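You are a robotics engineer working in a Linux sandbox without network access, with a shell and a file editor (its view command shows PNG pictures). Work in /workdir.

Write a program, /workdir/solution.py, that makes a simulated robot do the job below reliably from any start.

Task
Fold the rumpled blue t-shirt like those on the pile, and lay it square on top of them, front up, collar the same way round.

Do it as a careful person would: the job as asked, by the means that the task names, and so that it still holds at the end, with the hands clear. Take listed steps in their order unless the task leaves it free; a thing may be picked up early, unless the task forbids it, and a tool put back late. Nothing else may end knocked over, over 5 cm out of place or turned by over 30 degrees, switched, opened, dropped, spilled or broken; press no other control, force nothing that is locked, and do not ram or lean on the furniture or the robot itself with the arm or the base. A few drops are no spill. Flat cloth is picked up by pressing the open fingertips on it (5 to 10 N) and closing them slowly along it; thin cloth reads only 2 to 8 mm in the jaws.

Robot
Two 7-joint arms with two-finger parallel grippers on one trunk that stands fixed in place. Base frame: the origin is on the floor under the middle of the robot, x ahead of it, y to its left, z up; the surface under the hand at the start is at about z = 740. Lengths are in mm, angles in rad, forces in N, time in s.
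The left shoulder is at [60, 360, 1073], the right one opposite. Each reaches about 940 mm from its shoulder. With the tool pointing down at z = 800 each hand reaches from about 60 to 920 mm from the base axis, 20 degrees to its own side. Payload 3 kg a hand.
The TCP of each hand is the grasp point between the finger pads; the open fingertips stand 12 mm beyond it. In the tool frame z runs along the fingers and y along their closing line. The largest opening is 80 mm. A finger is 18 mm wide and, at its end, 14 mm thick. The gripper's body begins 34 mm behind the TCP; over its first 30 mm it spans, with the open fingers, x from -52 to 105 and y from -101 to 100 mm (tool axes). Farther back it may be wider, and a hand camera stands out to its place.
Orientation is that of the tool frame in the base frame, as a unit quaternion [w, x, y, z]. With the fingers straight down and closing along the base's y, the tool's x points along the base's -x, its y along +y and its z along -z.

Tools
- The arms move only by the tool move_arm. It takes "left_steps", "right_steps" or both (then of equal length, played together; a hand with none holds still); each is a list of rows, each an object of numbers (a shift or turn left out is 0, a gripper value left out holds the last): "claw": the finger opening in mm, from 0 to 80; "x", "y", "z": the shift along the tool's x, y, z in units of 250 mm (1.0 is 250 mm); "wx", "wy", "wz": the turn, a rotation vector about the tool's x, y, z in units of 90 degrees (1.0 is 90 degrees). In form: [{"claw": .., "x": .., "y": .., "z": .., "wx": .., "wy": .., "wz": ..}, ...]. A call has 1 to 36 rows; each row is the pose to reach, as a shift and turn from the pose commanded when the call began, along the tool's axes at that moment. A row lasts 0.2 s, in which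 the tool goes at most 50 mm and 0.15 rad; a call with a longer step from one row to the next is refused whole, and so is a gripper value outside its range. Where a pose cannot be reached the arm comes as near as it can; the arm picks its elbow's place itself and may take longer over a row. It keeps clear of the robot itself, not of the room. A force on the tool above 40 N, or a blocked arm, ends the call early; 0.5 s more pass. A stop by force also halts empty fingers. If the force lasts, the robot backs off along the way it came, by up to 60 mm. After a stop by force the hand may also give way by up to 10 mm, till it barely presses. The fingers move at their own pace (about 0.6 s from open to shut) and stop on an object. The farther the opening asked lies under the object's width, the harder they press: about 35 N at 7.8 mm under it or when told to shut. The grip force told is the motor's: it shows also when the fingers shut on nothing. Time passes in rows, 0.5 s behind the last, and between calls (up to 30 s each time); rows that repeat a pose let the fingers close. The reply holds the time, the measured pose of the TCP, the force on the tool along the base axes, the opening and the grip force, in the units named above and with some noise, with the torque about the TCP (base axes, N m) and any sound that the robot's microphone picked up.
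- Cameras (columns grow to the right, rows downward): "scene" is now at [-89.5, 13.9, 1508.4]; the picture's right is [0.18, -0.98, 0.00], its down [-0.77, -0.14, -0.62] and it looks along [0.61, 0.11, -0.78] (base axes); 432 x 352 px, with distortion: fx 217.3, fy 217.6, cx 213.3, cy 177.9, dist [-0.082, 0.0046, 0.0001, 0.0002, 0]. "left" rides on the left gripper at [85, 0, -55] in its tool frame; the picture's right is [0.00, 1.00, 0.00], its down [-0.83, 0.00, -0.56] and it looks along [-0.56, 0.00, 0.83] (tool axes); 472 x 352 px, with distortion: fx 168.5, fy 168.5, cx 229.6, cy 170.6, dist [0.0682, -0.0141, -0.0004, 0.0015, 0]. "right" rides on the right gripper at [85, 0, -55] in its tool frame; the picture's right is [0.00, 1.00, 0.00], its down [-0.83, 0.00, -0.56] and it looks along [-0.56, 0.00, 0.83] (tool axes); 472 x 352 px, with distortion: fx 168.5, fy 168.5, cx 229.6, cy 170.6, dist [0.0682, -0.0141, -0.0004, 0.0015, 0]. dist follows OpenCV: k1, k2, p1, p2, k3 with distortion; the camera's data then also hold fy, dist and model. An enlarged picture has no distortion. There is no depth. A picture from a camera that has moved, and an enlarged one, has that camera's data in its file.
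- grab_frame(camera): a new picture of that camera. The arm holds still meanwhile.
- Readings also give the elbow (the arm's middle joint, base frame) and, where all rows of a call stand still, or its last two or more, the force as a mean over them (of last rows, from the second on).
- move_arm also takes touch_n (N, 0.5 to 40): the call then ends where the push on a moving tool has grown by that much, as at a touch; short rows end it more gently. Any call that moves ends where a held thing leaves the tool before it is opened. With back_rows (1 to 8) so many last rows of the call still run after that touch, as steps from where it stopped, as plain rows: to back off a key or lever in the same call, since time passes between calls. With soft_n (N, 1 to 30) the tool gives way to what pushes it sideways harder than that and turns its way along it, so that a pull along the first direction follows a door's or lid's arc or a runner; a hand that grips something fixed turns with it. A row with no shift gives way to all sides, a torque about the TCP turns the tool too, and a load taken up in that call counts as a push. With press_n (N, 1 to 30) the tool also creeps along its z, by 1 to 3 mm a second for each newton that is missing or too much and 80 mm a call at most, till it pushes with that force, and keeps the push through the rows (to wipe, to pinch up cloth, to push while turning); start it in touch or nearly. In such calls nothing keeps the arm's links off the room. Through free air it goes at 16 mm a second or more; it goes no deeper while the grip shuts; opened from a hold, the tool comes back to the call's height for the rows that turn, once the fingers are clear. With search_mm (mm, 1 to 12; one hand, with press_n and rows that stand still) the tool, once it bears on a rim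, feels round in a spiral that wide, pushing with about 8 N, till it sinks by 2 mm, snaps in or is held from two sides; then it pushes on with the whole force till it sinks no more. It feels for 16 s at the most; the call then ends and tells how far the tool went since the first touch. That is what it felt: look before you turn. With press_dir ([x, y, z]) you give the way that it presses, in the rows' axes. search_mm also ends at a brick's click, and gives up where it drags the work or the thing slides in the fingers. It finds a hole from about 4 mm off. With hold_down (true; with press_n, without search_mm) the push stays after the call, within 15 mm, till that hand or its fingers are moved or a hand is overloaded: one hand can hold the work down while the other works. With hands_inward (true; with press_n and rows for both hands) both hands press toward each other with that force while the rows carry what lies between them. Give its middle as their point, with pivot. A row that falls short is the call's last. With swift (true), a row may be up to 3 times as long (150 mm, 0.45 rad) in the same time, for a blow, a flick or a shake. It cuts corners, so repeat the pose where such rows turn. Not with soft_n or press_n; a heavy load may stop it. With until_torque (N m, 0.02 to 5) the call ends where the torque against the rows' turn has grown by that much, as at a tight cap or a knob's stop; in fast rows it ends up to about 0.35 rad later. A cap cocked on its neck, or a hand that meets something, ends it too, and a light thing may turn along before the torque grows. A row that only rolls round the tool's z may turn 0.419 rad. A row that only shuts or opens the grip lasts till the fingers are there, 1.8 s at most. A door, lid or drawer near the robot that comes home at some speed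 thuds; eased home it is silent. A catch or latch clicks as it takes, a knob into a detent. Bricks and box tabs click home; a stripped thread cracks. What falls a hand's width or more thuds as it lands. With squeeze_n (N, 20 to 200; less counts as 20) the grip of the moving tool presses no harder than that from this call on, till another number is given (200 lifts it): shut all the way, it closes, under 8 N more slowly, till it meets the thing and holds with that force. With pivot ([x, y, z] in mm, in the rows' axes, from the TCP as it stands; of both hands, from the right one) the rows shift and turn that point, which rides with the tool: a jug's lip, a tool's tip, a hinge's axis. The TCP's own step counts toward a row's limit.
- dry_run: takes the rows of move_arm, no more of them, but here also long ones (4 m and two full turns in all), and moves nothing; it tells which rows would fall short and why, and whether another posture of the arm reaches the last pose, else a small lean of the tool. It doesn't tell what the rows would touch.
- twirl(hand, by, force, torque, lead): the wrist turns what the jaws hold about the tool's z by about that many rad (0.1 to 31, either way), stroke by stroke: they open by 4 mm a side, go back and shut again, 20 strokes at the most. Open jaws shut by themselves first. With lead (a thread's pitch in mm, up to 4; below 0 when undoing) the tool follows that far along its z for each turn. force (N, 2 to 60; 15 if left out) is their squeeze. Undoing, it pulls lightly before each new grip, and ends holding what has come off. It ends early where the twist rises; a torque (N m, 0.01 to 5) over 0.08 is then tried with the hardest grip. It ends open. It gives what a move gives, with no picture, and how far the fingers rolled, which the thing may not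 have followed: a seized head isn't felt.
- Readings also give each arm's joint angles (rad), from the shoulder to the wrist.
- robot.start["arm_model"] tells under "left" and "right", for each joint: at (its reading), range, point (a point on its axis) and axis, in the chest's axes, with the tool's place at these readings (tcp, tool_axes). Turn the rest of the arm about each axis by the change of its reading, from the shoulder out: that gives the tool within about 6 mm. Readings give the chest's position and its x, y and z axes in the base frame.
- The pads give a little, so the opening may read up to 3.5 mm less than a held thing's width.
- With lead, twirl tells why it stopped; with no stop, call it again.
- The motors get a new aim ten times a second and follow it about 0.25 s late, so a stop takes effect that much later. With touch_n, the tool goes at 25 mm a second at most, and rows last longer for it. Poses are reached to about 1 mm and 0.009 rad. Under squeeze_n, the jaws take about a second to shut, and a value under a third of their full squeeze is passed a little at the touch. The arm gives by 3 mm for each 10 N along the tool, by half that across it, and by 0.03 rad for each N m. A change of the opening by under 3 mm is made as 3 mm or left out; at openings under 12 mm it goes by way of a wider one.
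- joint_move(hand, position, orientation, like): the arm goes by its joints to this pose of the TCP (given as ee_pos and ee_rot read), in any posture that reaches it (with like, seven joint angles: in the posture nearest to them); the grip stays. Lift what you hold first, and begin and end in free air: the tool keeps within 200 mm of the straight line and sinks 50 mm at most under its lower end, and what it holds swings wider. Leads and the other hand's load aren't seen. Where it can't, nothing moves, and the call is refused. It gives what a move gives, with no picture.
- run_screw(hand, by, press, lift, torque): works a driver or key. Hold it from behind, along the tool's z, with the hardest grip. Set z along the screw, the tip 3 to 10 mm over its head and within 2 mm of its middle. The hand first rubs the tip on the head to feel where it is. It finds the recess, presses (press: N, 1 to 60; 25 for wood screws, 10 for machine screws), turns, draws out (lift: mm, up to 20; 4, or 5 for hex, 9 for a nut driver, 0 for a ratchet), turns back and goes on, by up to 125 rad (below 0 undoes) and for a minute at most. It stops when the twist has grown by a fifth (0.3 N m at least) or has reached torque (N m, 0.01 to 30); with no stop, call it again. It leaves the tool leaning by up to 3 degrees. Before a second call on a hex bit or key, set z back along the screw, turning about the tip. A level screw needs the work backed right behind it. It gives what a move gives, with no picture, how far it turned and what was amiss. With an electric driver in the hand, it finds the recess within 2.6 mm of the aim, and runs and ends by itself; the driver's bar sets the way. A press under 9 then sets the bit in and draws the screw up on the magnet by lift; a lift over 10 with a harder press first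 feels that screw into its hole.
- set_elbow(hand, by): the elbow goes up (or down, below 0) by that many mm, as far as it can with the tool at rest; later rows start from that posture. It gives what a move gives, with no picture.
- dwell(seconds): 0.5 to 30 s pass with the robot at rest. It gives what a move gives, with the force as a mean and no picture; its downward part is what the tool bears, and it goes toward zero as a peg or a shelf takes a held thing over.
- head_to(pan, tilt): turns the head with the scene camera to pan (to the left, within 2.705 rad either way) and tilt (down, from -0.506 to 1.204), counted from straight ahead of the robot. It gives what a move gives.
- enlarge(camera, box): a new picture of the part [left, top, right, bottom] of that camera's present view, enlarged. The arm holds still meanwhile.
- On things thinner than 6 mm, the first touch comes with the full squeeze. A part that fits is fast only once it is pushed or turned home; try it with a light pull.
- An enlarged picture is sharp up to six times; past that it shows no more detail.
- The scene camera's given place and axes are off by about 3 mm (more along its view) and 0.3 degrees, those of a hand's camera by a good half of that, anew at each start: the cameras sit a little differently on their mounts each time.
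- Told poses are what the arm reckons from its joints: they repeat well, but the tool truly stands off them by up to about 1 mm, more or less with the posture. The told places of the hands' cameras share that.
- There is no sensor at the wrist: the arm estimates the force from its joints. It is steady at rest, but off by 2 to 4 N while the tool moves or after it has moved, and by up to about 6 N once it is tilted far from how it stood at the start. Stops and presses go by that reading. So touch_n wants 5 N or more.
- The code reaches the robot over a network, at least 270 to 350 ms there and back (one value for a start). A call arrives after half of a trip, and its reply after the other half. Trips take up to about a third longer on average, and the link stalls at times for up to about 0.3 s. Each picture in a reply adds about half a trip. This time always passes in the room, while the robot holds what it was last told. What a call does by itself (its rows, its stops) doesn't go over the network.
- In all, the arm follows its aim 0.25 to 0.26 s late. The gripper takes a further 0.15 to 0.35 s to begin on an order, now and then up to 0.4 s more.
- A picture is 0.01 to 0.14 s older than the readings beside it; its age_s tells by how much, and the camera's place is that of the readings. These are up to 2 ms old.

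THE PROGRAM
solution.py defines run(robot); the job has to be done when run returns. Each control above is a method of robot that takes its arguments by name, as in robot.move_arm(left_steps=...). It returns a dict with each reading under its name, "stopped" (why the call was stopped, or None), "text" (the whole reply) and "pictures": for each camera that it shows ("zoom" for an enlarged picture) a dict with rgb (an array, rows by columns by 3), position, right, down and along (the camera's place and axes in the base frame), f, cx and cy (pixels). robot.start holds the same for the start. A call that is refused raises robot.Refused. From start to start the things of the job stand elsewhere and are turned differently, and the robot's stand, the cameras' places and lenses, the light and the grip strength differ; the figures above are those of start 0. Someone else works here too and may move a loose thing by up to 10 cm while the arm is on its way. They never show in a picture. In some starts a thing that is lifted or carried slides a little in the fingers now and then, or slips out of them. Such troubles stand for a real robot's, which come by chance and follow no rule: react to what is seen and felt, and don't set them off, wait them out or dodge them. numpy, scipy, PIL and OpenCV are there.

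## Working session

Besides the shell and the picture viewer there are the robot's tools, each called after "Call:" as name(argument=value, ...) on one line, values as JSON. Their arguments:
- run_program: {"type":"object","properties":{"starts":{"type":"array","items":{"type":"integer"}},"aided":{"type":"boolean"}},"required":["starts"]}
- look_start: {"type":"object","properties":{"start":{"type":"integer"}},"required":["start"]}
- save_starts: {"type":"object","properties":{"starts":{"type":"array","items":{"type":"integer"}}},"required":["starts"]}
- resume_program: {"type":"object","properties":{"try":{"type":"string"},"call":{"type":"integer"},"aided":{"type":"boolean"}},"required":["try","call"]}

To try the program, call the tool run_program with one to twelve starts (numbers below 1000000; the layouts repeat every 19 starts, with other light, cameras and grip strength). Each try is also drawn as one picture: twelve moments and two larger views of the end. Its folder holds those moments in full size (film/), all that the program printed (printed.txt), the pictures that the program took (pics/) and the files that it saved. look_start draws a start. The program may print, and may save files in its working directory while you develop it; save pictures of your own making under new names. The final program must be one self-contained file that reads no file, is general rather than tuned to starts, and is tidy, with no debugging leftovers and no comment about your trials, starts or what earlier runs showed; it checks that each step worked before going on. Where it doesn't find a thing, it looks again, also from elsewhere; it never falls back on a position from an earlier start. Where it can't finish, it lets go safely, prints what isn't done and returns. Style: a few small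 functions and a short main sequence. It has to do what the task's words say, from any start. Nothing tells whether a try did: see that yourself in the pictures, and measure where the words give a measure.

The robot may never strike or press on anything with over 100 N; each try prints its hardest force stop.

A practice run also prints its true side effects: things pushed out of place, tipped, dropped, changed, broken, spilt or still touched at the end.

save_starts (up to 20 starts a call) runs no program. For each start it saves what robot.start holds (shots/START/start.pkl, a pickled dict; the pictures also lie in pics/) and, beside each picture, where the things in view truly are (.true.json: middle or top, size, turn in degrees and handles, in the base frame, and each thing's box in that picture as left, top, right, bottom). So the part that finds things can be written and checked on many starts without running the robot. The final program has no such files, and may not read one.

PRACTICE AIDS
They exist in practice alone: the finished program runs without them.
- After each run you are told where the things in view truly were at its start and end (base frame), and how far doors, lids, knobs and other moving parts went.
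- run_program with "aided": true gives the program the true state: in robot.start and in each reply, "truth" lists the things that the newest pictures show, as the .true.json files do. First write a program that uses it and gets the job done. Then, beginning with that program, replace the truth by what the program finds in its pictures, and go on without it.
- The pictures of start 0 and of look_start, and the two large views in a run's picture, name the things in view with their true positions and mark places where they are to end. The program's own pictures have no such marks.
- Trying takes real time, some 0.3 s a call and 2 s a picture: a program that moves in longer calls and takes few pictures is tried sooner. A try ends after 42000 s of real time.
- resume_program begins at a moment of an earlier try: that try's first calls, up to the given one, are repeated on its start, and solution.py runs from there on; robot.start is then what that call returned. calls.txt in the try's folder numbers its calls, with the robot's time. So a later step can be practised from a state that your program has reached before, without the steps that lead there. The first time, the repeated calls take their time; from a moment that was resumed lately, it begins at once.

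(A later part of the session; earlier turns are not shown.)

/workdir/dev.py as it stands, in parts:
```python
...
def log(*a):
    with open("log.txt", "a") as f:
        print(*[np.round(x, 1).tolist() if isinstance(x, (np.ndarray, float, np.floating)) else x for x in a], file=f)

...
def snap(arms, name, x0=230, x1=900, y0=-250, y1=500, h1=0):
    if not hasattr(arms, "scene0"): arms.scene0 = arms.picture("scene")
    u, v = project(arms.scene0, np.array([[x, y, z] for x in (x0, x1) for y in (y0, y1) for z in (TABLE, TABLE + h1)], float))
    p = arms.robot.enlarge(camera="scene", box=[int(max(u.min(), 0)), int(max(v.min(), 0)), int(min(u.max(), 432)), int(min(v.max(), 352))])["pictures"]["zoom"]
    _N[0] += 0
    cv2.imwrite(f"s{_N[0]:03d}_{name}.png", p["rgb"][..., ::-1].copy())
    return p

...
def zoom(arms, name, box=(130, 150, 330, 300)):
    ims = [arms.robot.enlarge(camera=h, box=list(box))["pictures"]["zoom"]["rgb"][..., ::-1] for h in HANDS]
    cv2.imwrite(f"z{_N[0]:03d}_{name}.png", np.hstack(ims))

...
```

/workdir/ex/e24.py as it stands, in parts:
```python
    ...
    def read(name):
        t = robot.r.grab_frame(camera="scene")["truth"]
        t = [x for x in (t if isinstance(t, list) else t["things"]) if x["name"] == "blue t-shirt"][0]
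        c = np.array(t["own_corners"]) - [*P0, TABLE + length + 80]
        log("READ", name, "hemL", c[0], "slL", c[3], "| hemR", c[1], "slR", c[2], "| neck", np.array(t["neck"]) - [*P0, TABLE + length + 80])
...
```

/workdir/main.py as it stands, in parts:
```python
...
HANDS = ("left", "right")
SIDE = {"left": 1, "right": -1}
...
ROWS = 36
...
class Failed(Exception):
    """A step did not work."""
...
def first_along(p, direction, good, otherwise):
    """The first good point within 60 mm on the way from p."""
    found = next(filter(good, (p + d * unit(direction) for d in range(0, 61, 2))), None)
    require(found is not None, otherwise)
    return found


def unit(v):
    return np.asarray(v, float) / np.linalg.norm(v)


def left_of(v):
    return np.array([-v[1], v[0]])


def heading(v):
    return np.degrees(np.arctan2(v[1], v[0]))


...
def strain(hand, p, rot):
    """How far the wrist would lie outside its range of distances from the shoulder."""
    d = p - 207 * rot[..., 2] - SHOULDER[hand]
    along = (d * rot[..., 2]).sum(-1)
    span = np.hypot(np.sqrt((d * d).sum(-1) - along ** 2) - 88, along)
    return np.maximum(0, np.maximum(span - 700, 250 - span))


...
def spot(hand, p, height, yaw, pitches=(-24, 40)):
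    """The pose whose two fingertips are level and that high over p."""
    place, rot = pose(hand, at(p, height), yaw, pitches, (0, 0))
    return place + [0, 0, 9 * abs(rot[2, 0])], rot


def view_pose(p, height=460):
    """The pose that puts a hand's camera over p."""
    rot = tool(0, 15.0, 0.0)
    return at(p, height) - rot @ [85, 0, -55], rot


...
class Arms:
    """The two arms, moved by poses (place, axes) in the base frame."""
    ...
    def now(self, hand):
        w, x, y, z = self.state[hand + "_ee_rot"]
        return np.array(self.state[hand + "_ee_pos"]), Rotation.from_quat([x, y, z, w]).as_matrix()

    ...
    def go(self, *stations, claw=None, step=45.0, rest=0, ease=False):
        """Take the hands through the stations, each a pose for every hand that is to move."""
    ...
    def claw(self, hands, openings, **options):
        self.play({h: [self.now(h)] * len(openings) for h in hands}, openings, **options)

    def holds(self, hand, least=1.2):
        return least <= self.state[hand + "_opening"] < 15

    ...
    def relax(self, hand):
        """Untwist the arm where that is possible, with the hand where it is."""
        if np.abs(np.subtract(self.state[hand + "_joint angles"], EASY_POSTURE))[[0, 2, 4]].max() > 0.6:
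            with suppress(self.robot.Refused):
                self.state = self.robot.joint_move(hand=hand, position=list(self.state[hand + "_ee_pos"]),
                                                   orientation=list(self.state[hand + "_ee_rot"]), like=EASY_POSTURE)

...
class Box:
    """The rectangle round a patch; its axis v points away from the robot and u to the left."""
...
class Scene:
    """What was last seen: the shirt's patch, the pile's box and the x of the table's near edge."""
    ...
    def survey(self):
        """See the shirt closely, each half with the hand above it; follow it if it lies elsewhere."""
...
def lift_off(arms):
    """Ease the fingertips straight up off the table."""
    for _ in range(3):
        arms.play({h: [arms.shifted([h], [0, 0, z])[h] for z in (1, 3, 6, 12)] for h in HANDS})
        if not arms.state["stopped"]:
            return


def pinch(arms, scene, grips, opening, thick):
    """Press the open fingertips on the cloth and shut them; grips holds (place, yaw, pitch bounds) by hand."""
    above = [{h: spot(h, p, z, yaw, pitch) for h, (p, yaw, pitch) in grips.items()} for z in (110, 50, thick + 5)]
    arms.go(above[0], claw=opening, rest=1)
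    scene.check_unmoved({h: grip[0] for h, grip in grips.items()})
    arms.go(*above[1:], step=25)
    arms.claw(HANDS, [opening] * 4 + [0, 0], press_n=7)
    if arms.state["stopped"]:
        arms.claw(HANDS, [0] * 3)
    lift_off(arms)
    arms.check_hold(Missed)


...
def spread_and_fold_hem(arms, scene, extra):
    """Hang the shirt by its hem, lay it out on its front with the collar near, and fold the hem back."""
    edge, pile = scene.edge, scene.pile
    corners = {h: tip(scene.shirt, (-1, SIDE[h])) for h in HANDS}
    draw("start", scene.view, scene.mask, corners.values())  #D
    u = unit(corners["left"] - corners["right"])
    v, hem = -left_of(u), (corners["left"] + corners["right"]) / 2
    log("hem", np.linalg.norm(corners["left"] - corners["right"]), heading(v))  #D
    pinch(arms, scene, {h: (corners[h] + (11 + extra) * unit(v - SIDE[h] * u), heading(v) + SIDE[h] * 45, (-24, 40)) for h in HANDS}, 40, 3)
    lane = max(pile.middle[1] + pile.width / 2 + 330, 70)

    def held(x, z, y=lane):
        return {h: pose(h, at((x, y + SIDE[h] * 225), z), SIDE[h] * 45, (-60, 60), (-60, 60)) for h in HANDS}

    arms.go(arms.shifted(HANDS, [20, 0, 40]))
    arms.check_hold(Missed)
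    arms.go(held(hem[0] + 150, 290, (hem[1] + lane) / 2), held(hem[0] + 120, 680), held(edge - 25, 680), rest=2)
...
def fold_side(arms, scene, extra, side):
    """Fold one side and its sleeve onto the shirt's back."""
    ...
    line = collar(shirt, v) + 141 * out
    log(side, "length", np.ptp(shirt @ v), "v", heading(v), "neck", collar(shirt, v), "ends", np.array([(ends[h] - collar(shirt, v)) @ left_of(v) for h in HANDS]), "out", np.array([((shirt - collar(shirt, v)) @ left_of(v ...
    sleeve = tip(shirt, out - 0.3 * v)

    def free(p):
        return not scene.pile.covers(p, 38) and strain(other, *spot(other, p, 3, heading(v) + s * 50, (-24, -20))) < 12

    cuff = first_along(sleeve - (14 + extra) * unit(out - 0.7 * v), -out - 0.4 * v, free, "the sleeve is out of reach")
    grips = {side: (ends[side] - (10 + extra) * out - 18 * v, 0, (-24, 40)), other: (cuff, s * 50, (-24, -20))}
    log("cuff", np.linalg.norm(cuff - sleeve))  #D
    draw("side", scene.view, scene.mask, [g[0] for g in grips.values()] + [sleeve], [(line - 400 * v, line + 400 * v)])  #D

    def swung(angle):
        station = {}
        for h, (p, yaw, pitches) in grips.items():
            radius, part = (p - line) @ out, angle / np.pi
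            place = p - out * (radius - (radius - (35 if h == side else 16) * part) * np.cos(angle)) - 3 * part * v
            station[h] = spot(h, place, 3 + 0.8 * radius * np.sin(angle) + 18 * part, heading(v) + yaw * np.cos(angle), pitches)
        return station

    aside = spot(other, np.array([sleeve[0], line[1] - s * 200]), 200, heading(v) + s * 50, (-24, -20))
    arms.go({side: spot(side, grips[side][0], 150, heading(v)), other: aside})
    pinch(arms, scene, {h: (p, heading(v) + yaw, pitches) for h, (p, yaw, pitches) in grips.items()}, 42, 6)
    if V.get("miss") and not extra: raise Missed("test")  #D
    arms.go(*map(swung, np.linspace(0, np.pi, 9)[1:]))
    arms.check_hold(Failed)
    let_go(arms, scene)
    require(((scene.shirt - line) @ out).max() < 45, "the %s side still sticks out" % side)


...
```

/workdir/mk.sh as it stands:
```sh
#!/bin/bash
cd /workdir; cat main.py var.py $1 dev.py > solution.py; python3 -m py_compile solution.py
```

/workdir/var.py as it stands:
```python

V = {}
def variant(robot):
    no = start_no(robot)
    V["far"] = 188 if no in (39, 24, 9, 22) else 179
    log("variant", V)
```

View /workdir/tmp/relief.png

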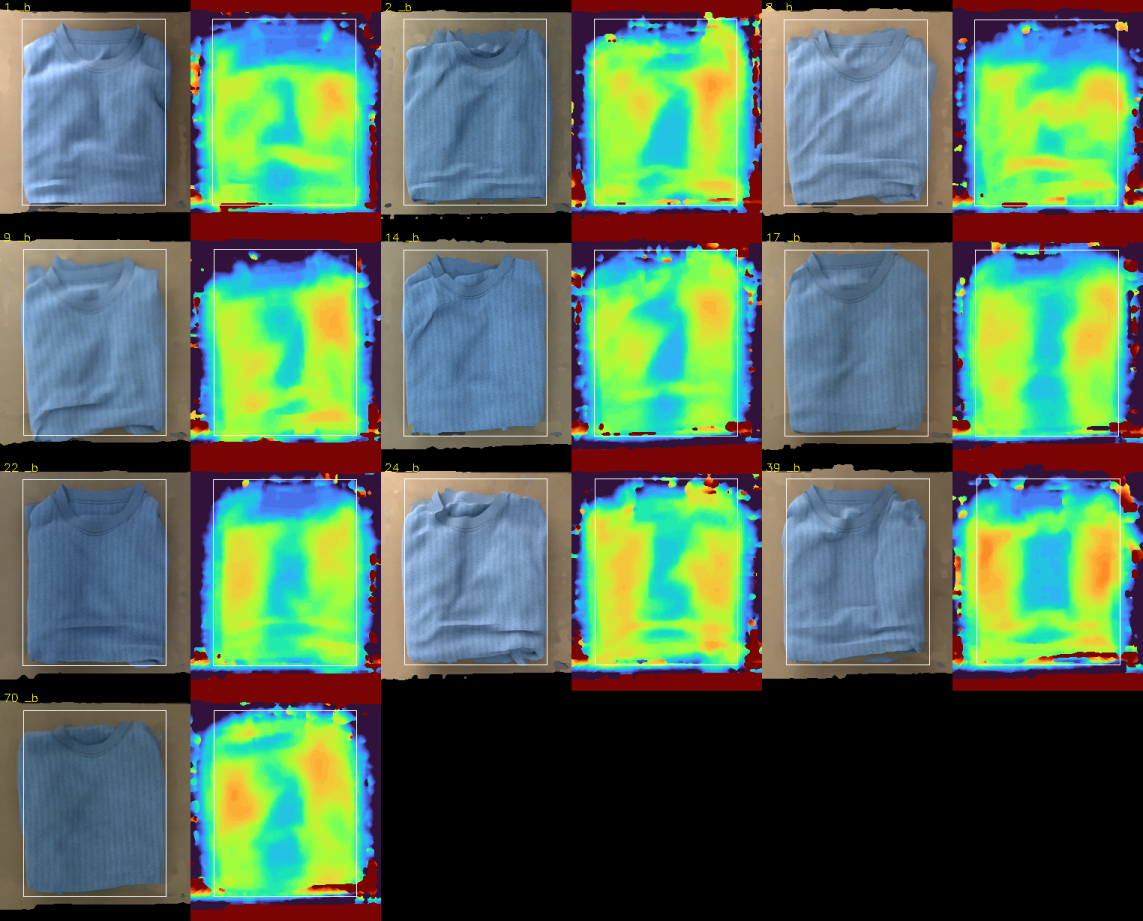

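```bash
cd /workdir && grep -v truth runs/031_start51/log.txt | cut -c1-400 | sed -n '19,52p'; tail -8 runs/031_start51/calls.txt; python3 - <<'EOF'
import cv2,glob,numpy as np
ims=[]
for f in sorted(glob.glob('/workdir/runs/031_start20/v*side.png')):
    im=cv2.imread(f); x0,x1,y0,y1=260,700,200,520
    im=im[(1150-x1)//2:(1150-x0)//2,(800-y1)//2:(800-y0)//2]; ims.append(cv2.resize(im,None,fx=2,fy=2,interpolation=cv2.INTER_CUBIC))
fs=sorted(glob.glob('/workdir/runs/031_start20/pics/*right.png')); print([f[-13:] for f in fs])
top=np.hstack(ims); 
b=np.hstack([cv2.resize(cv2.imread(f)[110:330,130:330],(320,352),interpolation=cv2.INTER_CUBIC) for f in fs[4:9:2]])
cv2.imwrite('/workdir/tmp/sheet.png',np.vstack([top,b]))
EOF
```

```text
#19 move_arm t=36.0/553 l[455,269,952] F-1.5 o34.6 q[0.1,-0.2,0.2,2.7,0.1,0.7,0.2] r[454,-129,952] F0.1 o34.9 q[0.1,-0.1,0.5,2.5,0.1,0.7,0.5]
#20 move_arm t=38.2/554 l[576,270,1124] F-2.3 o34.6 q[0.0,0.1,0.1,1.8,0.0,1.5,0.2] r[577,-130,1124] F0.0 o34.9 q[0.0,0.2,0.4,1.7,0.0,1.5,0.4]
left length 376.3 v -0.2 neck [333.2, 65.4] ends [249.6, -240.2] out [297.0, 340.9]
cuff 14.0
#23 move_arm t=42.0/557 l[687,303,902] F-3.6 o34.6 q[-0.0,0.5,0.1,1.9,-0.1,0.8,0.1] r[446,3,955] F1.3 o34.9 q[0.2,0.0,0.6,2.5,0.1,0.3,-0.2]
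#24 move_arm t=44.6/558 l[688,305,862] F-1.7 o41.8 q[-0.0,0.5,0.1,1.9,-0.1,0.7,0.1] r[455,346,863] F1.3 o42.0 q[0.8,1.0,0.3,1.3,-0.5,0.6,0.5]
wrong left 0 0
wrong right 0 0
#27 move_arm t=47.7/569 l[688,304,764] F0.2 o41.8 q[0.0,0.7,0.1,1.9,-0.1,0.6,0.2] r[454,348,766] F0.8 o42.0 q[0.9,1.2,0.2,1.2,-0.5,0.5,0.5]
#28 move_arm t=50.8/643 l[689,302,756] F7.9 o2.5 q[0.0,0.7,0.1,1.9,-0.1,0.5,0.2] r[457,350,759] F6.7 o4.2 q[0.9,1.2,0.2,1.1,-0.5,0.5,0.5]
#29 move_arm t=52.4/680 l[687,304,763] F-2.3 o2.5 q[0.0,0.7,0.1,1.9,-0.1,0.6,0.2] r[456,350,767] F-0.7 o4.2 q[0.9,1.2,0.2,1.2,-0.5,0.5,0.5]
#30 move_arm t=56.9/808 l[684,141,775] F-0.1 o2.5 q[0.2,0.8,0.1,1.7,-0.1,0.6,0.4] r[450,83,777] F1.6 o4.0 q[1.2,0.7,-0.3,2.0,-0.2,0.6,2.0]
#31 move_arm t=58.6/848 l[684,141,774] F-1.0 o35.5 q[0.2,0.8,0.1,1.7,-0.1,0.6,0.4] r[450,82,776] F1.9 o34.9 q[1.2,0.7,-0.3,2.0,-0.2,0.6,2.0]
#32 move_arm t=60.0/876 l[684,141,833] F-1.5 o35.5 q[0.2,0.7,0.1,1.8,-0.1,0.7,0.4] r[438,98,832] F1.4 o34.9 q[1.4,0.6,-0.5,2.0,-0.1,0.7,1.9]
#33 move_arm t=62.3/891 l[685,270,953] F-1.7 o35.5 q[0.1,0.4,0.1,1.9,-0.0,0.9,0.2] r[438,-130,952] F0.4 o34.9 q[1.1,-0.1,-0.5,2.6,-0.1,0.7,0.6]
#34 move_arm t=64.5/892 l[575,270,1125] F-0.2 o35.5 q[0.0,0.1,0.1,1.8,0.0,1.5,0.2] r[574,-130,1125] F0.5 o34.9 q[1.0,0.2,-0.7,1.7,0.2,1.6,0.3]
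#35 joint_move t=66.8/894 l[576,270,1125] F-0.9 o35.5 q[0.0,0.1,0.1,1.8,0.0,1.5,0.2] r[574,-130,1125] F-0.5 o34.9 q[0.4,0.2,0.0,1.7,0.1,1.5,0.4]
right length 377.8 v -0.8 neck [334.2, 68.4] ends [144.3, -234.1] out [151.6, 342.3]
cuff 14.0
#38 move_arm t=70.5/897 l[483,131,955] F-0.1 o35.5 q[0.3,-0.1,0.2,2.6,0.5,0.3,-0.8] r[687,-160,902] F0.6 o34.9 q[0.3,0.5,-0.0,1.8,0.0,0.8,0.3]
#39 move_arm t=73.7/900 l[492,-258,863] F-0.5 o42.4 q[1.0,0.8,-0.0,1.6,-0.0,0.4,0.1] r[687,-161,862] F0.4 o42.0 q[0.3,0.6,-0.0,1.8,0.0,0.8,0.3]
wrong right 0 0
wrong left 0 0
#42 move_arm t=76.9/912 l[492,-258,765] F-1.4 o42.4 q[1.0,1.0,-0.0,1.5,-0.0,0.3,0.1] r[687,-160,763] F1.1 o42.0 q[0.3,0.8,-0.0,1.7,0.0,0.6,0.3]
#43 move_arm t=83.7/1053 l[498,-262,756] F7.3 o5.0 q[1.0,1.0,-0.0,1.5,-0.0,0.3,0.1] r[687,-160,756] F6.9 o2.3 q[0.3,0.8,-0.0,1.7,0.0,0.6,0.3]
#44 move_arm t=85.4/1088 l[496,-263,763] F-1.7 o4.6 q[1.0,1.0,-0.0,1.5,-0.0,0.3,0.1] r[686,-160,765] F-0.1 o2.3 q[0.3,0.8,-0.0,1.8,0.0,0.6,0.3]
#45 move_arm t=87.1/1124 l[490,-219,846] F-1.8 o4.6 q[1.1,0.7,-0.1,1.8,-0.0,0.3,0.3] r[687,-130,806] F-1.2 o2.3 q[0.4,0.7,-0.0,1.7,0.0,0.7,0.4]
Traceback (most recent call last):
  File "solution.py", line 553, in run
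    attempt(to_do[0][1], arms, scene)
    ~~~~~~~^^^^^^^^^^^^^^^^^^^^^^^^^^
  File "solution.py", line 520, in attempt
    return step(arms, scene, extra)
  File "solution.py", line 449, in fold_side
40 74.0 s grab_frame
41 74.6 s grab_frame
42 76.9 s move_arm
43 83.7 s move_arm
44 85.4 s move_arm
45 87.1 s move_arm
46 88.8 s move_arm
47 90.0 s move_arm
['000_right.png', '005_right.png', '009_right.png', '027_right.png', '032_right.png', '043_right.png', '048_right.png', '061_right.png', '066_right.png', '078_right.png']
```

View /workdir/tmp/sheet.png

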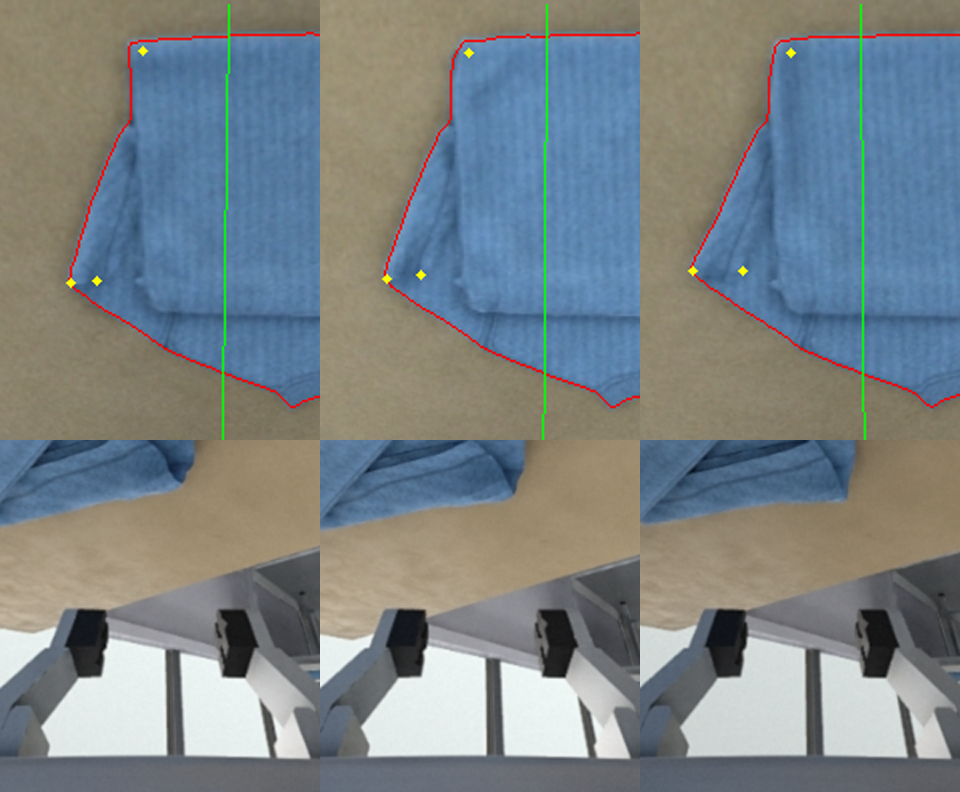

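```bash
cd /workdir && grep -h "^left length" runs/030*/log.txt | sed 's/.*out//' | paste -s; grep -h "^left length" runs/031*/log.txt | sed 's/.*out//' | paste -s; grep "^overview\|^edge" runs/031_start51/log.txt runs/031_start20/log.txt; cat > ex/fake.py <<'EOF'

def fake(robot, pile, centre, size=(370, 306)):
    arms = Arms(robot); scene = Scene(arms)
    scene.pile = Box(np.array([[pile[0] + a * size[0] / 2, pile[1] + b * size[1] / 2] for a in (-1, 1) for b in (-1, 1)]))
    scene.centre = np.array(centre, float)
    return arms, scene
EOF
cat ex/fake.py > ex/e30.py; cat >> ex/e30.py <<'EOF'

_play = Arms.play
def play(self, tracks, claws=(None,) * ROWS, **options):
    if len(next(iter(tracks.values()))) > 12 and self.holds("left"):
        rows = {h + "_steps": self.rows(h, t, claws) for h, t in tracks.items()}
        log("DRY", self.robot.r.dry_run(**rows)["text"][:1500])
        for h, t in tracks.items(): log(h, np.array([p for p, r in t]))
        try: _play(self, tracks, claws, **options)
        finally: log("TEXT", self.state["text"]); snap(self, "stuck", 200, 900, -450, 300, 500)
    else:
        _play(self, tracks, claws, **options)
Arms.play = play

def run(robot):
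    arms, scene = fake(robot, (530, -490), (508, 70))
    scene.survey()
    fold_side(arms, scene, 0, "right")
EOF
./mk.sh ex/e30.py
```

```text
 [288.2, 304.1]	 [297.4, 310.8]	 [298.9, 311.3]	 [290.9, 305.2]	 [316.4, 301.7]	 [285.1, 303.1]	 [291.0, 301.1]	 [316.1, 300.2]	 [293.5, 304.3]	 [301.6, 305.8]	 [293.8, 306.3]	 [319.8, 300.0]	 [290.6, 327.3]	 [292.6, 333.5]
 [291.8, 308.2]	 [290.2, 303.8]	 [294.9, 307.1]	 [280.8, 317.3]	 [297.6, 334.3]	 [301.0, 335.0]	 [312.6, 337.5]	 [297.8, 306.5]	 [306.5, 289.7]	 [290.7, 303.7]	 [297.0, 340.9]	 [276.4, 319.6]	 [297.6, 306.7]	 [294.6, 311.4]
runs/031_start51/log.txt:overview None [506.0, -20.2] [540.0, -493.0] 372.0 310.0 302.0
runs/031_start51/log.txt:edge 302.0 neck 36.0 lane 70
runs/031_start20/log.txt:overview None [428.0, 132.2] [480.0, -342.0] 368.0 304.0 248.0
runs/031_start20/log.txt:edge 248.0 neck 42.0 lane 140.0
```

Call:
resume_program(try="031_start51", call=35, aided=true)

```text
start 51: the program ran to its end; ended at 91 s after 14 calls; force stops 0; side effects: ln tee is still touched; picture: runs/032_start51/film.png
truly, at the start (base frame, mm): blue t-shirt middle [622.0, -20.0, 751.0], its own corners (two of the hem, then the upper outer ends) [[361.0, 193.0, 742.0], [395.0, -247.0, 741.0], [778.0, -268.0, 763.0], [750.0, 222.0, 741.0]], the middle of its top edge [781.0, -23.0, 742.0], 56% lying open; folded blue t-shirt middle [524.0, -484.0, 769.0], turned -89.0 degrees; folded blue t-shirt middle [541.0, -479.0, 749.0], turned -91.0 degrees
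truly, at the end (base frame, mm): blue t-shirt middle [542.0, 34.0, 756.0], its own corners (two of the hem, then the upper outer ends) [[466.0, 143.0, 758.0], [448.0, -167.0, 750.0], [486.0, -217.0, 829.0], [456.0, 79.0, 765.0]], the middle of its top edge [346.0, 68.0, 742.0], 41% lying open; folded blue t-shirt middle [524.0, -484.0, 769.0], turned -89.0 degrees; folded blue t-shirt middle [541.0, -479.0, 749.0], turned -91.0 degrees
EXC Failed('a hand fell 322 mm short of its place')
```

```bash
cd /workdir; cat runs/032_start51/log.txt | cut -c1-1600; ls runs/032_start51
```

```text
#1 move_arm t=68.1/603 l[576,270,1125] F-0.9 o35.5 q[0.0,0.1,0.1,1.8,0.0,1.5,0.2] r[576,-130,1125] F-1.0 o34.9 q[0.4,0.2,0.0,1.7,0.1,1.5,0.4]
   truth {centre: [541, 33, 750], corners: [[363, 208, 752], [471, -268, 745], [703, -174, 743], [707, 203, 755]], top_z: 797, own_corners: [[465, 144, 758], [443, -165, 746], [471, -268, 745], [455, 80, 765]], lies_open: 0.44, neck: [345, 68, 742]}
right length 377.2 v -0.6 neck [335.0, 68.2] ends [144.9, -235.1] out [150.7, 342.7]
cuff 14.0
#4 move_arm t=71.9/607 l[485,130,955] F-0.1 o35.5 q[0.3,-0.1,0.2,2.6,0.5,0.3,-0.8] r[687,-161,901] F-0.9 o34.9 q[0.3,0.5,-0.0,1.8,0.0,0.8,0.3]
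#5 move_arm t=75.5/609 l[493,-259,863] F-0.3 o42.4 q[1.1,0.8,-0.1,1.6,0.1,0.4,0.0] r[687,-160,862] F0.4 o42.0 q[0.3,0.6,-0.0,1.8,0.0,0.8,0.3]
wrong right 0 0
wrong left 0 0
#8 move_arm t=78.5/616 l[493,-259,766] F0.9 o42.4 q[1.0,1.0,-0.1,1.5,0.1,0.3,0.0] r[688,-160,764] F0.8 o42.0 q[0.3,0.8,-0.0,1.7,0.0,0.6,0.3]
#9 move_arm t=85.4/698 l[498,-263,756] F8.0 o5.0 q[1.0,1.0,-0.1,1.5,0.1,0.3,0.1] r[689,-158,757] F6.9 o2.5 q[0.3,0.8,-0.0,1.7,0.0,0.6,0.3]
#10 move_arm t=87.2/720 l[497,-263,763] F-1.8 o4.6 q[1.0,1.0,-0.1,1.5,0.1,0.3,0.1] r[688,-159,764] F-0.9 o2.5 q[0.3,0.8,-0.0,1.7,0.0,0.6,0.3]
DRY left hand would fall short: row 4, 5, 6, 7, 8, 9, 10, 11, 12 (row 4: the arm would meet the other arm; short by 30.0 mm and 0.087 rad; another posture of the arm reaches the last pose)
right hand would fall short: row 11, 12 (row 11: the arm would meet the other arm; short by 7.0 mm and 0.0 rad; another posture of the arm reaches the last pose)
right [[687.3, -154.5, 773.5], [687.1, -149.9, 783.0], [687.0, -139.7, 795.0], [686.9, -129.5, 807.1], [686.9, -120.8, 812.7], [686.8, -112.1, 818.3], [686.8, -103.4, 823.9], [686.7, -94.3, 826.4], [686.7, -85.3, 828.8], [686.7, -76.2, 831.3], [686.6, -68.3, 830.3], [686.6, -60.3, 829.4], [686.5, -52.4, 828.4], [686.4, -46.7, 824.3], [686.4, -41.0, 820.2], [686.3, -35.3, 816.1], [686.2, -31.0, 806.3], [686.0, -26.8, 796.5], [685.8, -26.9, 784.7], [685.6, -27.1, 773.0]]
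left [[494.6, -253.0, 790.0], [492.4, -243.0, 817.1], [492.2, -222.5, 842.6], [491.9, -201.9, 868.1], [491.8, -182.1, 879.7], [491.7, -162.3, 891.3], [491.6, -142.5, 902.9], [491.6, -119.8, 907.5], [491.6, -97.1, 912.1], [491.6, -74.3, 916.6], [491.8, -52.1, 913.6], [492.0, -29.8, 910.5], [492.1, -7.6, 907.4], [492.4, 10.8, 897.3], [492.6, 29.2, 887.2], [492.8, 47.6, 877.1], [493.1, 65.5, 853.9], [493.3, 83.3, 830.6], [493.3, 88.9, 803.0], [493.3, 94.4, 775.4]]
#11 move_arm t=89.4/750 l[492,-220,846] F-2.3 o4.6 q[1.1,0.7,-0.2,1.8,0.1,0.3,0.2] r[686,-129,808] F0.1 o2.5 q[0.4,0.7,-0.0,1.7,0.0,0.7,0.4]
TEXT clock: 89.4
left_ee_pos: [491.7, -219.8, 845.8]
left_ee_rot: [0.163, 0.344, 0.923, -0.064]
left_wrist_force: [0.2, -1.1, -2.3]
left_moment: [0.13, -0.07, -0.01]
left_opening: 4.6
left_finger_force: 4.9
left_joint angles: [1.105, 0.714, -0.178, 1.768, 0.086, 0.326, 0.201]
left_elbow: [194.0, 127.2, 1259.0]
left hand out of reach, approached as far as the arm can: row 4 (row 4: the arm would meet the other arm; short by 30.0 mm and 0.087 rad)
right_ee_pos: [686.3, -129.1, 807.7]
right_ee_rot: [0.001, 0.002, 1.0, -0.002]
right_wrist_force: [0.2, -0.9, 0.1]
right_moment: [0.19, 0.19, 0.09]
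right_opening: 2.5
right_finger_force: 32.3
right_joint angles: [0.36, 0.717, -0.007, 1.728, 0.0, 0.695, 0.36]
right_elbow: [313.0, -265.0, 1257.0]
left joints allow a turn about the tool's z of: [4.538, -2.443]
right joints allow a turn about the tool's z of: [1.92, -1.047]
chest position: [-0.0, 0.2, 1072.9]
chest axes: [[1.0, 0.0001, 0.0], [-0.0001, 1.0, 0.0], [0.0, 0.0, 1.0]]
head pan, tilt: [-0.059, 0.892]
   truth {centre: [542, 34, 757], corners: [[365, 208, 753], [425, -189, 756], [704, -130, 795], [709, 197, 756]], top_z: 851, own_corners: [[466, 143, 758], [448, -167, 750], [486, -217, 829], [456, 79, 765]], lies_open: 0.41, neck: [346, 68, 742]}
   truth {centre: [542, 34, 756], corners: [[365, 208, 753], [425, -189, 756], [704, -130, 795], [709, 197, 756]], top_z: 851, own_corners: [[466, 143, 758], [448, -167, 750], [486, -217, 829], [456, 79, 765]], lies_open: 0.41, neck: [346, 68, 742]}
Traceback (most recent call last):
  File "solution.py", line 655, in run
    _run(Spy(robot))
    ~~~~^^^^^^^^^^^^
  File "solution.py", line 588, in run
    fold_side(arms, scene, 0, "right")
    ~~~~~~~~~^^^^^^^^^^^^^^^^^^^^^^^^^
  File "solution.py", line 449, in fold_side
    arms.go(*map(swung, np.linspace(0, np.pi, 9)[1:]))
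    ~~~~~~~^^^^^^^^^^^^^^^^^^^^^^^^^^^^^^^^^^^^^^^^^^^
  File "solution.py", line 145, in go
    self.play({h: t[i:i + ROWS] for h, t in tracks.items()}, [claw] * ROWS)
    ~~~~~~~~~^^^^^^^^^^^^^^^^^^^^^^^^^^^^^^^^^^^^^^^^^^^^^^^^^^^^^^^^^^^^^^
  File "solution.py", line 579, in play
    try: _play(self, tracks, claws, **options)
         ~~~~~^^^^^^^^^^^^^^^^^^^^^^^^^^^^^^^^
  File "solution.py", line 132, in play
    require(miss < 25, self.state["stopped"] or "a hand fell %.0f mm short of its place" % miss)
    ~~~~~~~^^^^^^^^^^^^^^^^^^^^^^^^^^^^^^^^^^^^^^^^^^^^^^^^^^^^^^^^^^^^^^^^^^^^^^^^^^^^^^^^^^^^^
  File "solution.py", line 37, in require
    raise error(otherwise)
<run_path>.Failed: a hand fell 322 mm short of its place

calls.txt
film
film.png
log.txt
pics
printed.txt
s013_stuck.png
solution.py
v003_side.png
```

```bash
cd /workdir && cat ex/fake.py > ex/e31.py; cat >> ex/e31.py <<'EOF'

def run(robot):
    arms = Arms(robot); v = np.array([1.0, 0])
    for nx, lane in ((270, 70), (275, 150), (335, 70), (385, 105)):
        arms.go({h: view_pose(np.array([nx + 170, lane + SIDE[h] * 200])) for h in HANDS}, rest=1)
        for h in HANDS: arms.relax(h)
        for side in HANDS:
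            s, other = SIDE[side], HANDS[side == "left"]; out = s * left_of(v); neck = np.array([nx, lane], float); line = neck + 141 * out
            for o, a in ((300, 112), (342, 140)):
                sleeve = neck + o * out + a * v
                cuff = first_along(sleeve - 14 * unit(out - 0.7 * v), -out - 0.4 * v, lambda p: strain(other, *spot(other, p, 3, s * 50, (-24, -20))) < 12 or np.linalg.norm(p - sleeve) > 65, "x")
                grips = {side: (neck + 228 * out + 353 * v, 0, (-24, 40)), other: (cuff, s * 50, (-24, -20))}
                res = []
                for lean in (0, 16):
                  for cap in (160, 140, 120, 105, 90, 70):
                    def swung(angle):
                        station = {}
                        for h, (p, yaw, pitches) in grips.items():
                            radius, part = (p - line) @ out, angle / np.pi
                            place = p - out * (radius - (radius - (35 if h == side else 16) * part) * np.cos(angle)) - 3 * part * v
                            k = lean * np.sin(angle) * (h == other)
                            station[h] = spot(h, place, 3 + (cap if h == other else 0.8 * radius) * np.sin(angle) + 18 * part, yaw * np.cos(angle), (pitches[0] - k, pitches[1] - k))
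                        return station
                    st = [{side: spot(side, grips[side][0], 150, 0), other: spot(other, np.array([sleeve[0], line[1] - s * 200]), 200, s * 50, (-24, -20))},
                          {h: spot(h, p, 110, yaw, pit) for h, (p, yaw, pit) in grips.items()}] + list(map(swung, np.linspace(0, np.pi, 17)))
                    t = robot.r.dry_run(**{h + "_steps": arms.rows(h, [x[h] for x in st], [None] * 36) for h in HANDS})["text"]
                    if "fall short" not in t: break
                    last = t
                  res.append((lean, cap if "fall short" not in t else t[:150]))
                log("CASE", nx, lane, side, o, res)
EOF
./mk.sh ex/e31.py
```

```text
(no output)
```

Call:
run_program(starts=[0], aided=true)

```text
start 0: the program ran to its end; ended at 20 s after 47 calls; force stops 0; side effects: none; picture: runs/033_start0/film.png
truly, at the start (base frame, mm): blue t-shirt middle [578.0, 74.0, 751.0], its own corners (two of the hem, then the upper outer ends) [[332.0, 305.0, 742.0], [336.0, -136.0, 741.0], [716.0, -185.0, 762.0], [723.0, 306.0, 741.0]], the middle of its top edge [736.0, 60.0, 742.0], 56% lying open; folded blue t-shirt middle [524.0, -384.0, 769.0], turned -89.0 degrees; folded blue t-shirt middle [541.0, -379.0, 749.0], turned -91.0 degrees
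truly, at the end (base frame, mm): blue t-shirt middle [578.0, 74.0, 751.0], its own corners (two of the hem, then the upper outer ends) [[332.0, 305.0, 742.0], [336.0, -136.0, 741.0], [716.0, -185.0, 762.0], [723.0, 306.0, 741.0]], the middle of its top edge [736.0, 60.0, 742.0], 56% lying open
```

```bash
cd /workdir; grep -v truth $(ls -d runs/*/ | tail -1)log.txt | grep -v "^#" | cut -c1-420
```

```text
CASE 270 70 left 300 [(0, 160), (16, 160)]
CASE 270 70 left 342 [(0, 160), (16, 160)]
CASE 270 70 right 300 [(0, 160), (16, 160)]
CASE 270 70 right 342 [(0, 160), (16, 160)]
CASE 275 150 left 300 [(0, 160), (16, 160)]
CASE 275 150 left 342 [(0, 160), (16, 160)]
CASE 275 150 right 300 [(0, 160), (16, 160)]
CASE 275 150 right 342 [(0, 160), (16, 160)]
CASE 335 70 left 300 [(0, 160), (16, 160)]
CASE 335 70 left 342 [(0, 160), (16, 160)]
CASE 335 70 right 300 [(0, 160), (16, 160)]
CASE 335 70 right 342 [(0, 140), (16, 160)]
CASE 385 105 left 300 [(0, 160), (16, 160)]
CASE 385 105 left 342 [(0, 160), (16, 160)]
CASE 385 105 right 300 [(0, 160), (16, 160)]
CASE 385 105 right 342 [(0, 'left hand would fall short: row 2 (row 2: the arm would meet the other arm; short by 64.0 mm and 0.0 rad; another posture of the arm reaches the last '), (16, 'left hand would fall short: row 2 (row 2: the arm would meet the other arm; short by 64.0 mm and 0.0 rad; another posture of the arm reaches the last ')]
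```

```bash
cd /workdir && cat ex/fake.py > ex/e31.py; cat >> ex/e31.py <<'EOF'

def run(robot):
    arms = Arms(robot); v = np.array([1.0, 0])
    for nx, lane in ((275, 150), (345, 60), (400, 100)):
        arms.go({h: view_pose(np.array([nx + 170, lane + SIDE[h] * 200])) for h in HANDS}, rest=1)
        for h in HANDS: arms.relax(h)
        for side in HANDS:
            s, other = SIDE[side], HANDS[side == "left"]; out = s * left_of(v); neck = np.array([nx, lane], float); line = neck + 141 * out
            for o, a in ((300, 112), (342, 145)):
                sleeve = neck + o * out + a * v
                cuff = first_along(sleeve - 14 * unit(out - 0.7 * v), -out - 0.4 * v, lambda p: strain(other, *spot(other, p, 3, s * 50, (-24, -20))) < 12 or np.linalg.norm(p - sleeve) > 65, "x")
                grips = {side: (neck + 228 * out + 353 * v, 0, (-24, 40)), other: (cuff, s * 50, (-24, -20))}
                res = []
                def ok(st):
                    t = robot.r.dry_run(**{h + "_steps": arms.rows(h, [x[h] for x in st], [None] * 36) for h in HANDS})["text"]
                    return "other arm" not in t, t
                for lean in (0, 0.15, 0.25):
                  def sp(h, p, z, yaw, pit, up=0):
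                      k = min(lean * z, 25) * (h == other)
                      return spot(h, p, z + up * (h == other), yaw, (pit[0] - k, pit[1] - k))
                  def swung(angle, up):
                        station = {}
                        for h, (p, yaw, pitches) in grips.items():
                            radius, part = (p - line) @ out, angle / np.pi
                            place = p - out * (radius - (radius - (35 if h == side else 16) * part) * np.cos(angle)) - 3 * part * v
                            station[h] = sp(h, place, 3 + min(0.8 * radius, 120) * np.sin(angle) + 18 * part, yaw * np.cos(angle), pitches, up)
                        return station
                  aside = {side: spot(side, grips[side][0], 150, 0), other: spot(other, np.array([sleeve[0], line[1] - s * 200]), 200, s * 50, (-24, -20))}
                  m = []
                  for kind in ("hover", "down", "swing"):
                    for up in (90, 60, 30, 0, -30, -60):
                        hv = lambda z, up: {h: sp(h, p, z, yaw, pit, up) for h, (p, yaw, pit) in grips.items()}
                        pre = [aside, {side: spot(side, grips[side][0], 200, 0), other: sp(other, cuff, 60, s * 50, (-24, -20))}]
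                        st = [aside, hv(110, up)] if kind == "hover" else pre + [hv(3, up)] if kind == "down" else pre + [swung(x, up * np.sin(x)) for x in np.linspace(0, np.pi, 17)]
                        good, t = ok(st)
                        if good: break
                    m.append((up if good else None, "" if "fall short" not in t else t[:80]))
                  res.append((lean, m))
                log("CASE", nx, lane, side, o, str(res).replace("'", "").replace(", )", ")"))
EOF
./mk.sh ex/e31.py
```

```text
(no output)
```

Call:
run_program(starts=[0], aided=true)

```text
start 0: the program ran to its end; ended at 56 s after 166 calls; force stops 0; side effects: none; picture: runs/034_start0/film.png
truly, at the start (base frame, mm): blue t-shirt middle [578.0, 74.0, 751.0], its own corners (two of the hem, then the upper outer ends) [[332.0, 305.0, 742.0], [336.0, -136.0, 741.0], [716.0, -185.0, 762.0], [723.0, 306.0, 741.0]], the middle of its top edge [736.0, 60.0, 742.0], 56% lying open; folded blue t-shirt middle [524.0, -384.0, 769.0], turned -89.0 degrees; folded blue t-shirt middle [541.0, -379.0, 749.0], turned -91.0 degrees
truly, at the end (base frame, mm): blue t-shirt middle [578.0, 74.0, 751.0], its own corners (two of the hem, then the upper outer ends) [[332.0, 305.0, 742.0], [336.0, -136.0, 741.0], [716.0, -185.0, 762.0], [723.0, 306.0, 741.0]], the middle of its top edge [736.0, 60.0, 742.0], 56% lying open
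```

```bash
cd /workdir; grep -v truth $(ls -d runs/*/ | tail -1)log.txt | grep -v "^#" | cut -c1-520
```

```text
CASE 275 150 left 300 [(0, [(90), (90), (90)]), (0.15, [(90), (90), (90)]), (0.25, [(90), (90), (90)])]
CASE 275 150 left 342 [(0, [(90), (90), (90)]), (0.15, [(90), (90), (90)]), (0.25, [(90), (90), (90)])]
CASE 275 150 right 300 [(0, [(60), (90), (90)]), (0.15, [(90), (90), (90)]), (0.25, [(90), (90), (90)])]
CASE 275 150 right 342 [(0, [(0), (60), (0)]), (0.15, [(60), (60), (90)]), (0.25, [(90), (60), (90)])]
CASE 345 60 left 300 [(0, [(60), (90), (90)]), (0.15, [(90), (90), (90)]), (0.25, [(90), (90), (90)])]
CASE 345 60 left 342 [(0, [(30), (90), (30)]), (0.15, [(90), (90), (90)]), (0.25, [(90), (90), (90)])]
CASE 345 60 right 300 [(0, [(60), (90), (90)]), (0.15, [(90), (90), (90)]), (0.25, [(90), (90), (90)])]
CASE 345 60 right 342 [(0, [(0), (30), (0)]), (0.15, [(60), (60), (90)]), (0.25, [(90), (60), (90)])]
CASE 400 100 left 300 [(0, [(90), (90), (90)]), (0.15, [(90), (90), (90)]), (0.25, [(90), (90), (90)])]
CASE 400 100 left 342 [(0, [(60), (60), (90, right hand would fall short: row 3, 9 (row 3: the arm is stretched; short by 22.)]), (0.15, [(90), (90), (90, right hand would fall short: row 3 (row 3: the arm is stretched; short by 8.0 mm)]), (0.25, [(90), (90), (90, right hand would fall short: row 3 (row 3: the arm is stretched; short by 6.0 mm)])]
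CASE 400 100 right 300 [(0, [(0), (90), (30)]), (0.15, [(90), (60), (90)]), (0.25, [(90), (60), (90)])]
CASE 400 100 right 342 [(0, [(-30), (0), (-60)]), (0.15, [(60), (30), (60)]), (0.25, [(90), (30), (90)])]
```

```bash
cd /workdir && python3 - <<'EOF'
s=open('main.py').read()
def rep(a,b):
    global s
    assert s.count(a)==1,a
    s=s.replace(a,b)
rep('''def view_pose(''','''def ducked(hand, p, height, yaw):
    """A spot for a hand that reaches under the other arm: the higher it goes, the more it leans."""
    lean = np.clip(0.2 * (height - 25), 0, 22)
    return spot(hand, p, height, yaw, (-24 - lean, -20 - lean))


def view_pose(''')
rep('''def pinch(arms, scene, grips, opening, thick):
    """Press the open fingertips on the cloth and shut them; grips holds (place, yaw, pitch bounds) by hand."""
    above = [{h: spot(h, p, z, yaw, pitch) for h, (p, yaw, pitch) in grips.items()} for z in (110, 50, thick + 5)]
''','''def pinch(arms, scene, grips, opening, thick):
    """Press the open fingertips on the cloth and shut them; grips holds (place, yaw, kind of pose) by hand."""
    above = [{h: kind(h, p, z, yaw) for h, (p, yaw, kind) in grips.items()} for z in (110, 50, thick + 5)]
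''')
rep('heading(v) + SIDE[h] * 45, (-24, 40)) for h in HANDS}','heading(v) + SIDE[h] * 45, spot) for h in HANDS}')
rep('strain(other, *spot(other, p, 3, heading(v) + s * 50, (-24, -20))) < 12','strain(other, *ducked(other, p, 3, heading(v) + s * 50)) < 12')
rep('- 18 * v, 0, (-24, 40)), other: (cuff, s * 50, (-24, -20))}','- 18 * v, 0, spot), other: (cuff, s * 50, ducked)}')
rep('''        for h, (p, yaw, pitches) in grips.items():
            radius''','''        for h, (p, yaw, kind) in grips.items():
            radius''')
rep('''spot(h, place, 3 + 0.8 * radius * np.sin(angle) + 18 * part, heading(v) + yaw * np.cos(angle), pitches)''','''kind(h, place, 3 + min(0.8 * radius, 120) * np.sin(angle) + 18 * part, heading(v) + yaw * np.cos(angle))''')
rep('''aside = spot(other, np.array([sleeve[0], line[1] - s * 200]), 200, heading(v) + s * 50, (-24, -20))''','''aside = ducked(other, np.array([sleeve[0], line[1] - s * 200]), 170, heading(v) + s * 50)''')
rep('{h: (p, heading(v) + yaw, pitches) for h, (p, yaw, pitches) in grips.items()}','{h: (p, heading(v) + yaw, kind) for h, (p, yaw, kind) in grips.items()}')
open('main.py','w').write(s)
EOF
cat ex/fake.py > ex/e32.py; cat >> ex/e32.py <<'EOF'

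def pinch(arms, scene, grips, opening, thick):
    above = [{h: kind(h, p, z, yaw) for h, (p, yaw, kind) in grips.items()} for z in (110, 50, thick + 5)]
    arms.go(above[0], claw=opening, rest=1)
    arms.go(*above[1:], step=25)
    def tell():
        for h in HANDS: log(h, "y axis z %.1f deg" % np.degrees(np.arcsin(arms.now(h)[1][2, 1])), "x axis z %.1f" % np.degrees(np.arcsin(arms.now(h)[1][2, 0])), arms.state[h + "_wrist_force"], arms.state[h + "_moment"])
        zoom(arms, "p", (150, 190, 310, 310))
    tell()
    for seq in ([opening] * 4, [28], [14], [0, 0]):
        arms.claw(HANDS, seq, press_n=7); tell()
    lift_off(arms); tell()
    raise Failed("end")

def run(robot):
    arms, scene = fake(robot, (480, -342), (460, 140))
    scene.survey()
    fold_side(arms, scene, 0, "left")
EOF
./mk.sh ex/e32.py
```

```text
(no output)
```

Call:
resume_program(try="031_start20", call=20, aided=true)

```text
start 20: the program ran to its end; ended at 68 s after 23 calls; force stops 0; side effects: ln tee is still touched; picture: runs/035_start20/film.png
truly, at the start (base frame, mm): blue t-shirt middle [539.0, 136.0, 751.0], its own corners (two of the hem, then the upper outer ends) [[289.0, 362.0, 742.0], [300.0, -79.0, 741.0], [681.0, -120.0, 762.0], [679.0, 371.0, 741.0]], the middle of its top edge [697.0, 125.0, 742.0], 55% lying open; folded blue t-shirt middle [474.0, -334.0, 769.0], turned -89.0 degrees; folded blue t-shirt middle [491.0, -329.0, 749.0], turned -91.0 degrees
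truly, at the end (base frame, mm): blue t-shirt middle [499.0, 147.0, 745.0], its own corners (two of the hem, then the upper outer ends) [[418.0, 390.0, 746.0], [397.0, -95.0, 749.0], [418.0, -176.0, 746.0], [425.0, 445.0, 749.0]], the middle of its top edge [307.0, 156.0, 742.0], 54% lying open
EXC Failed('end')
```

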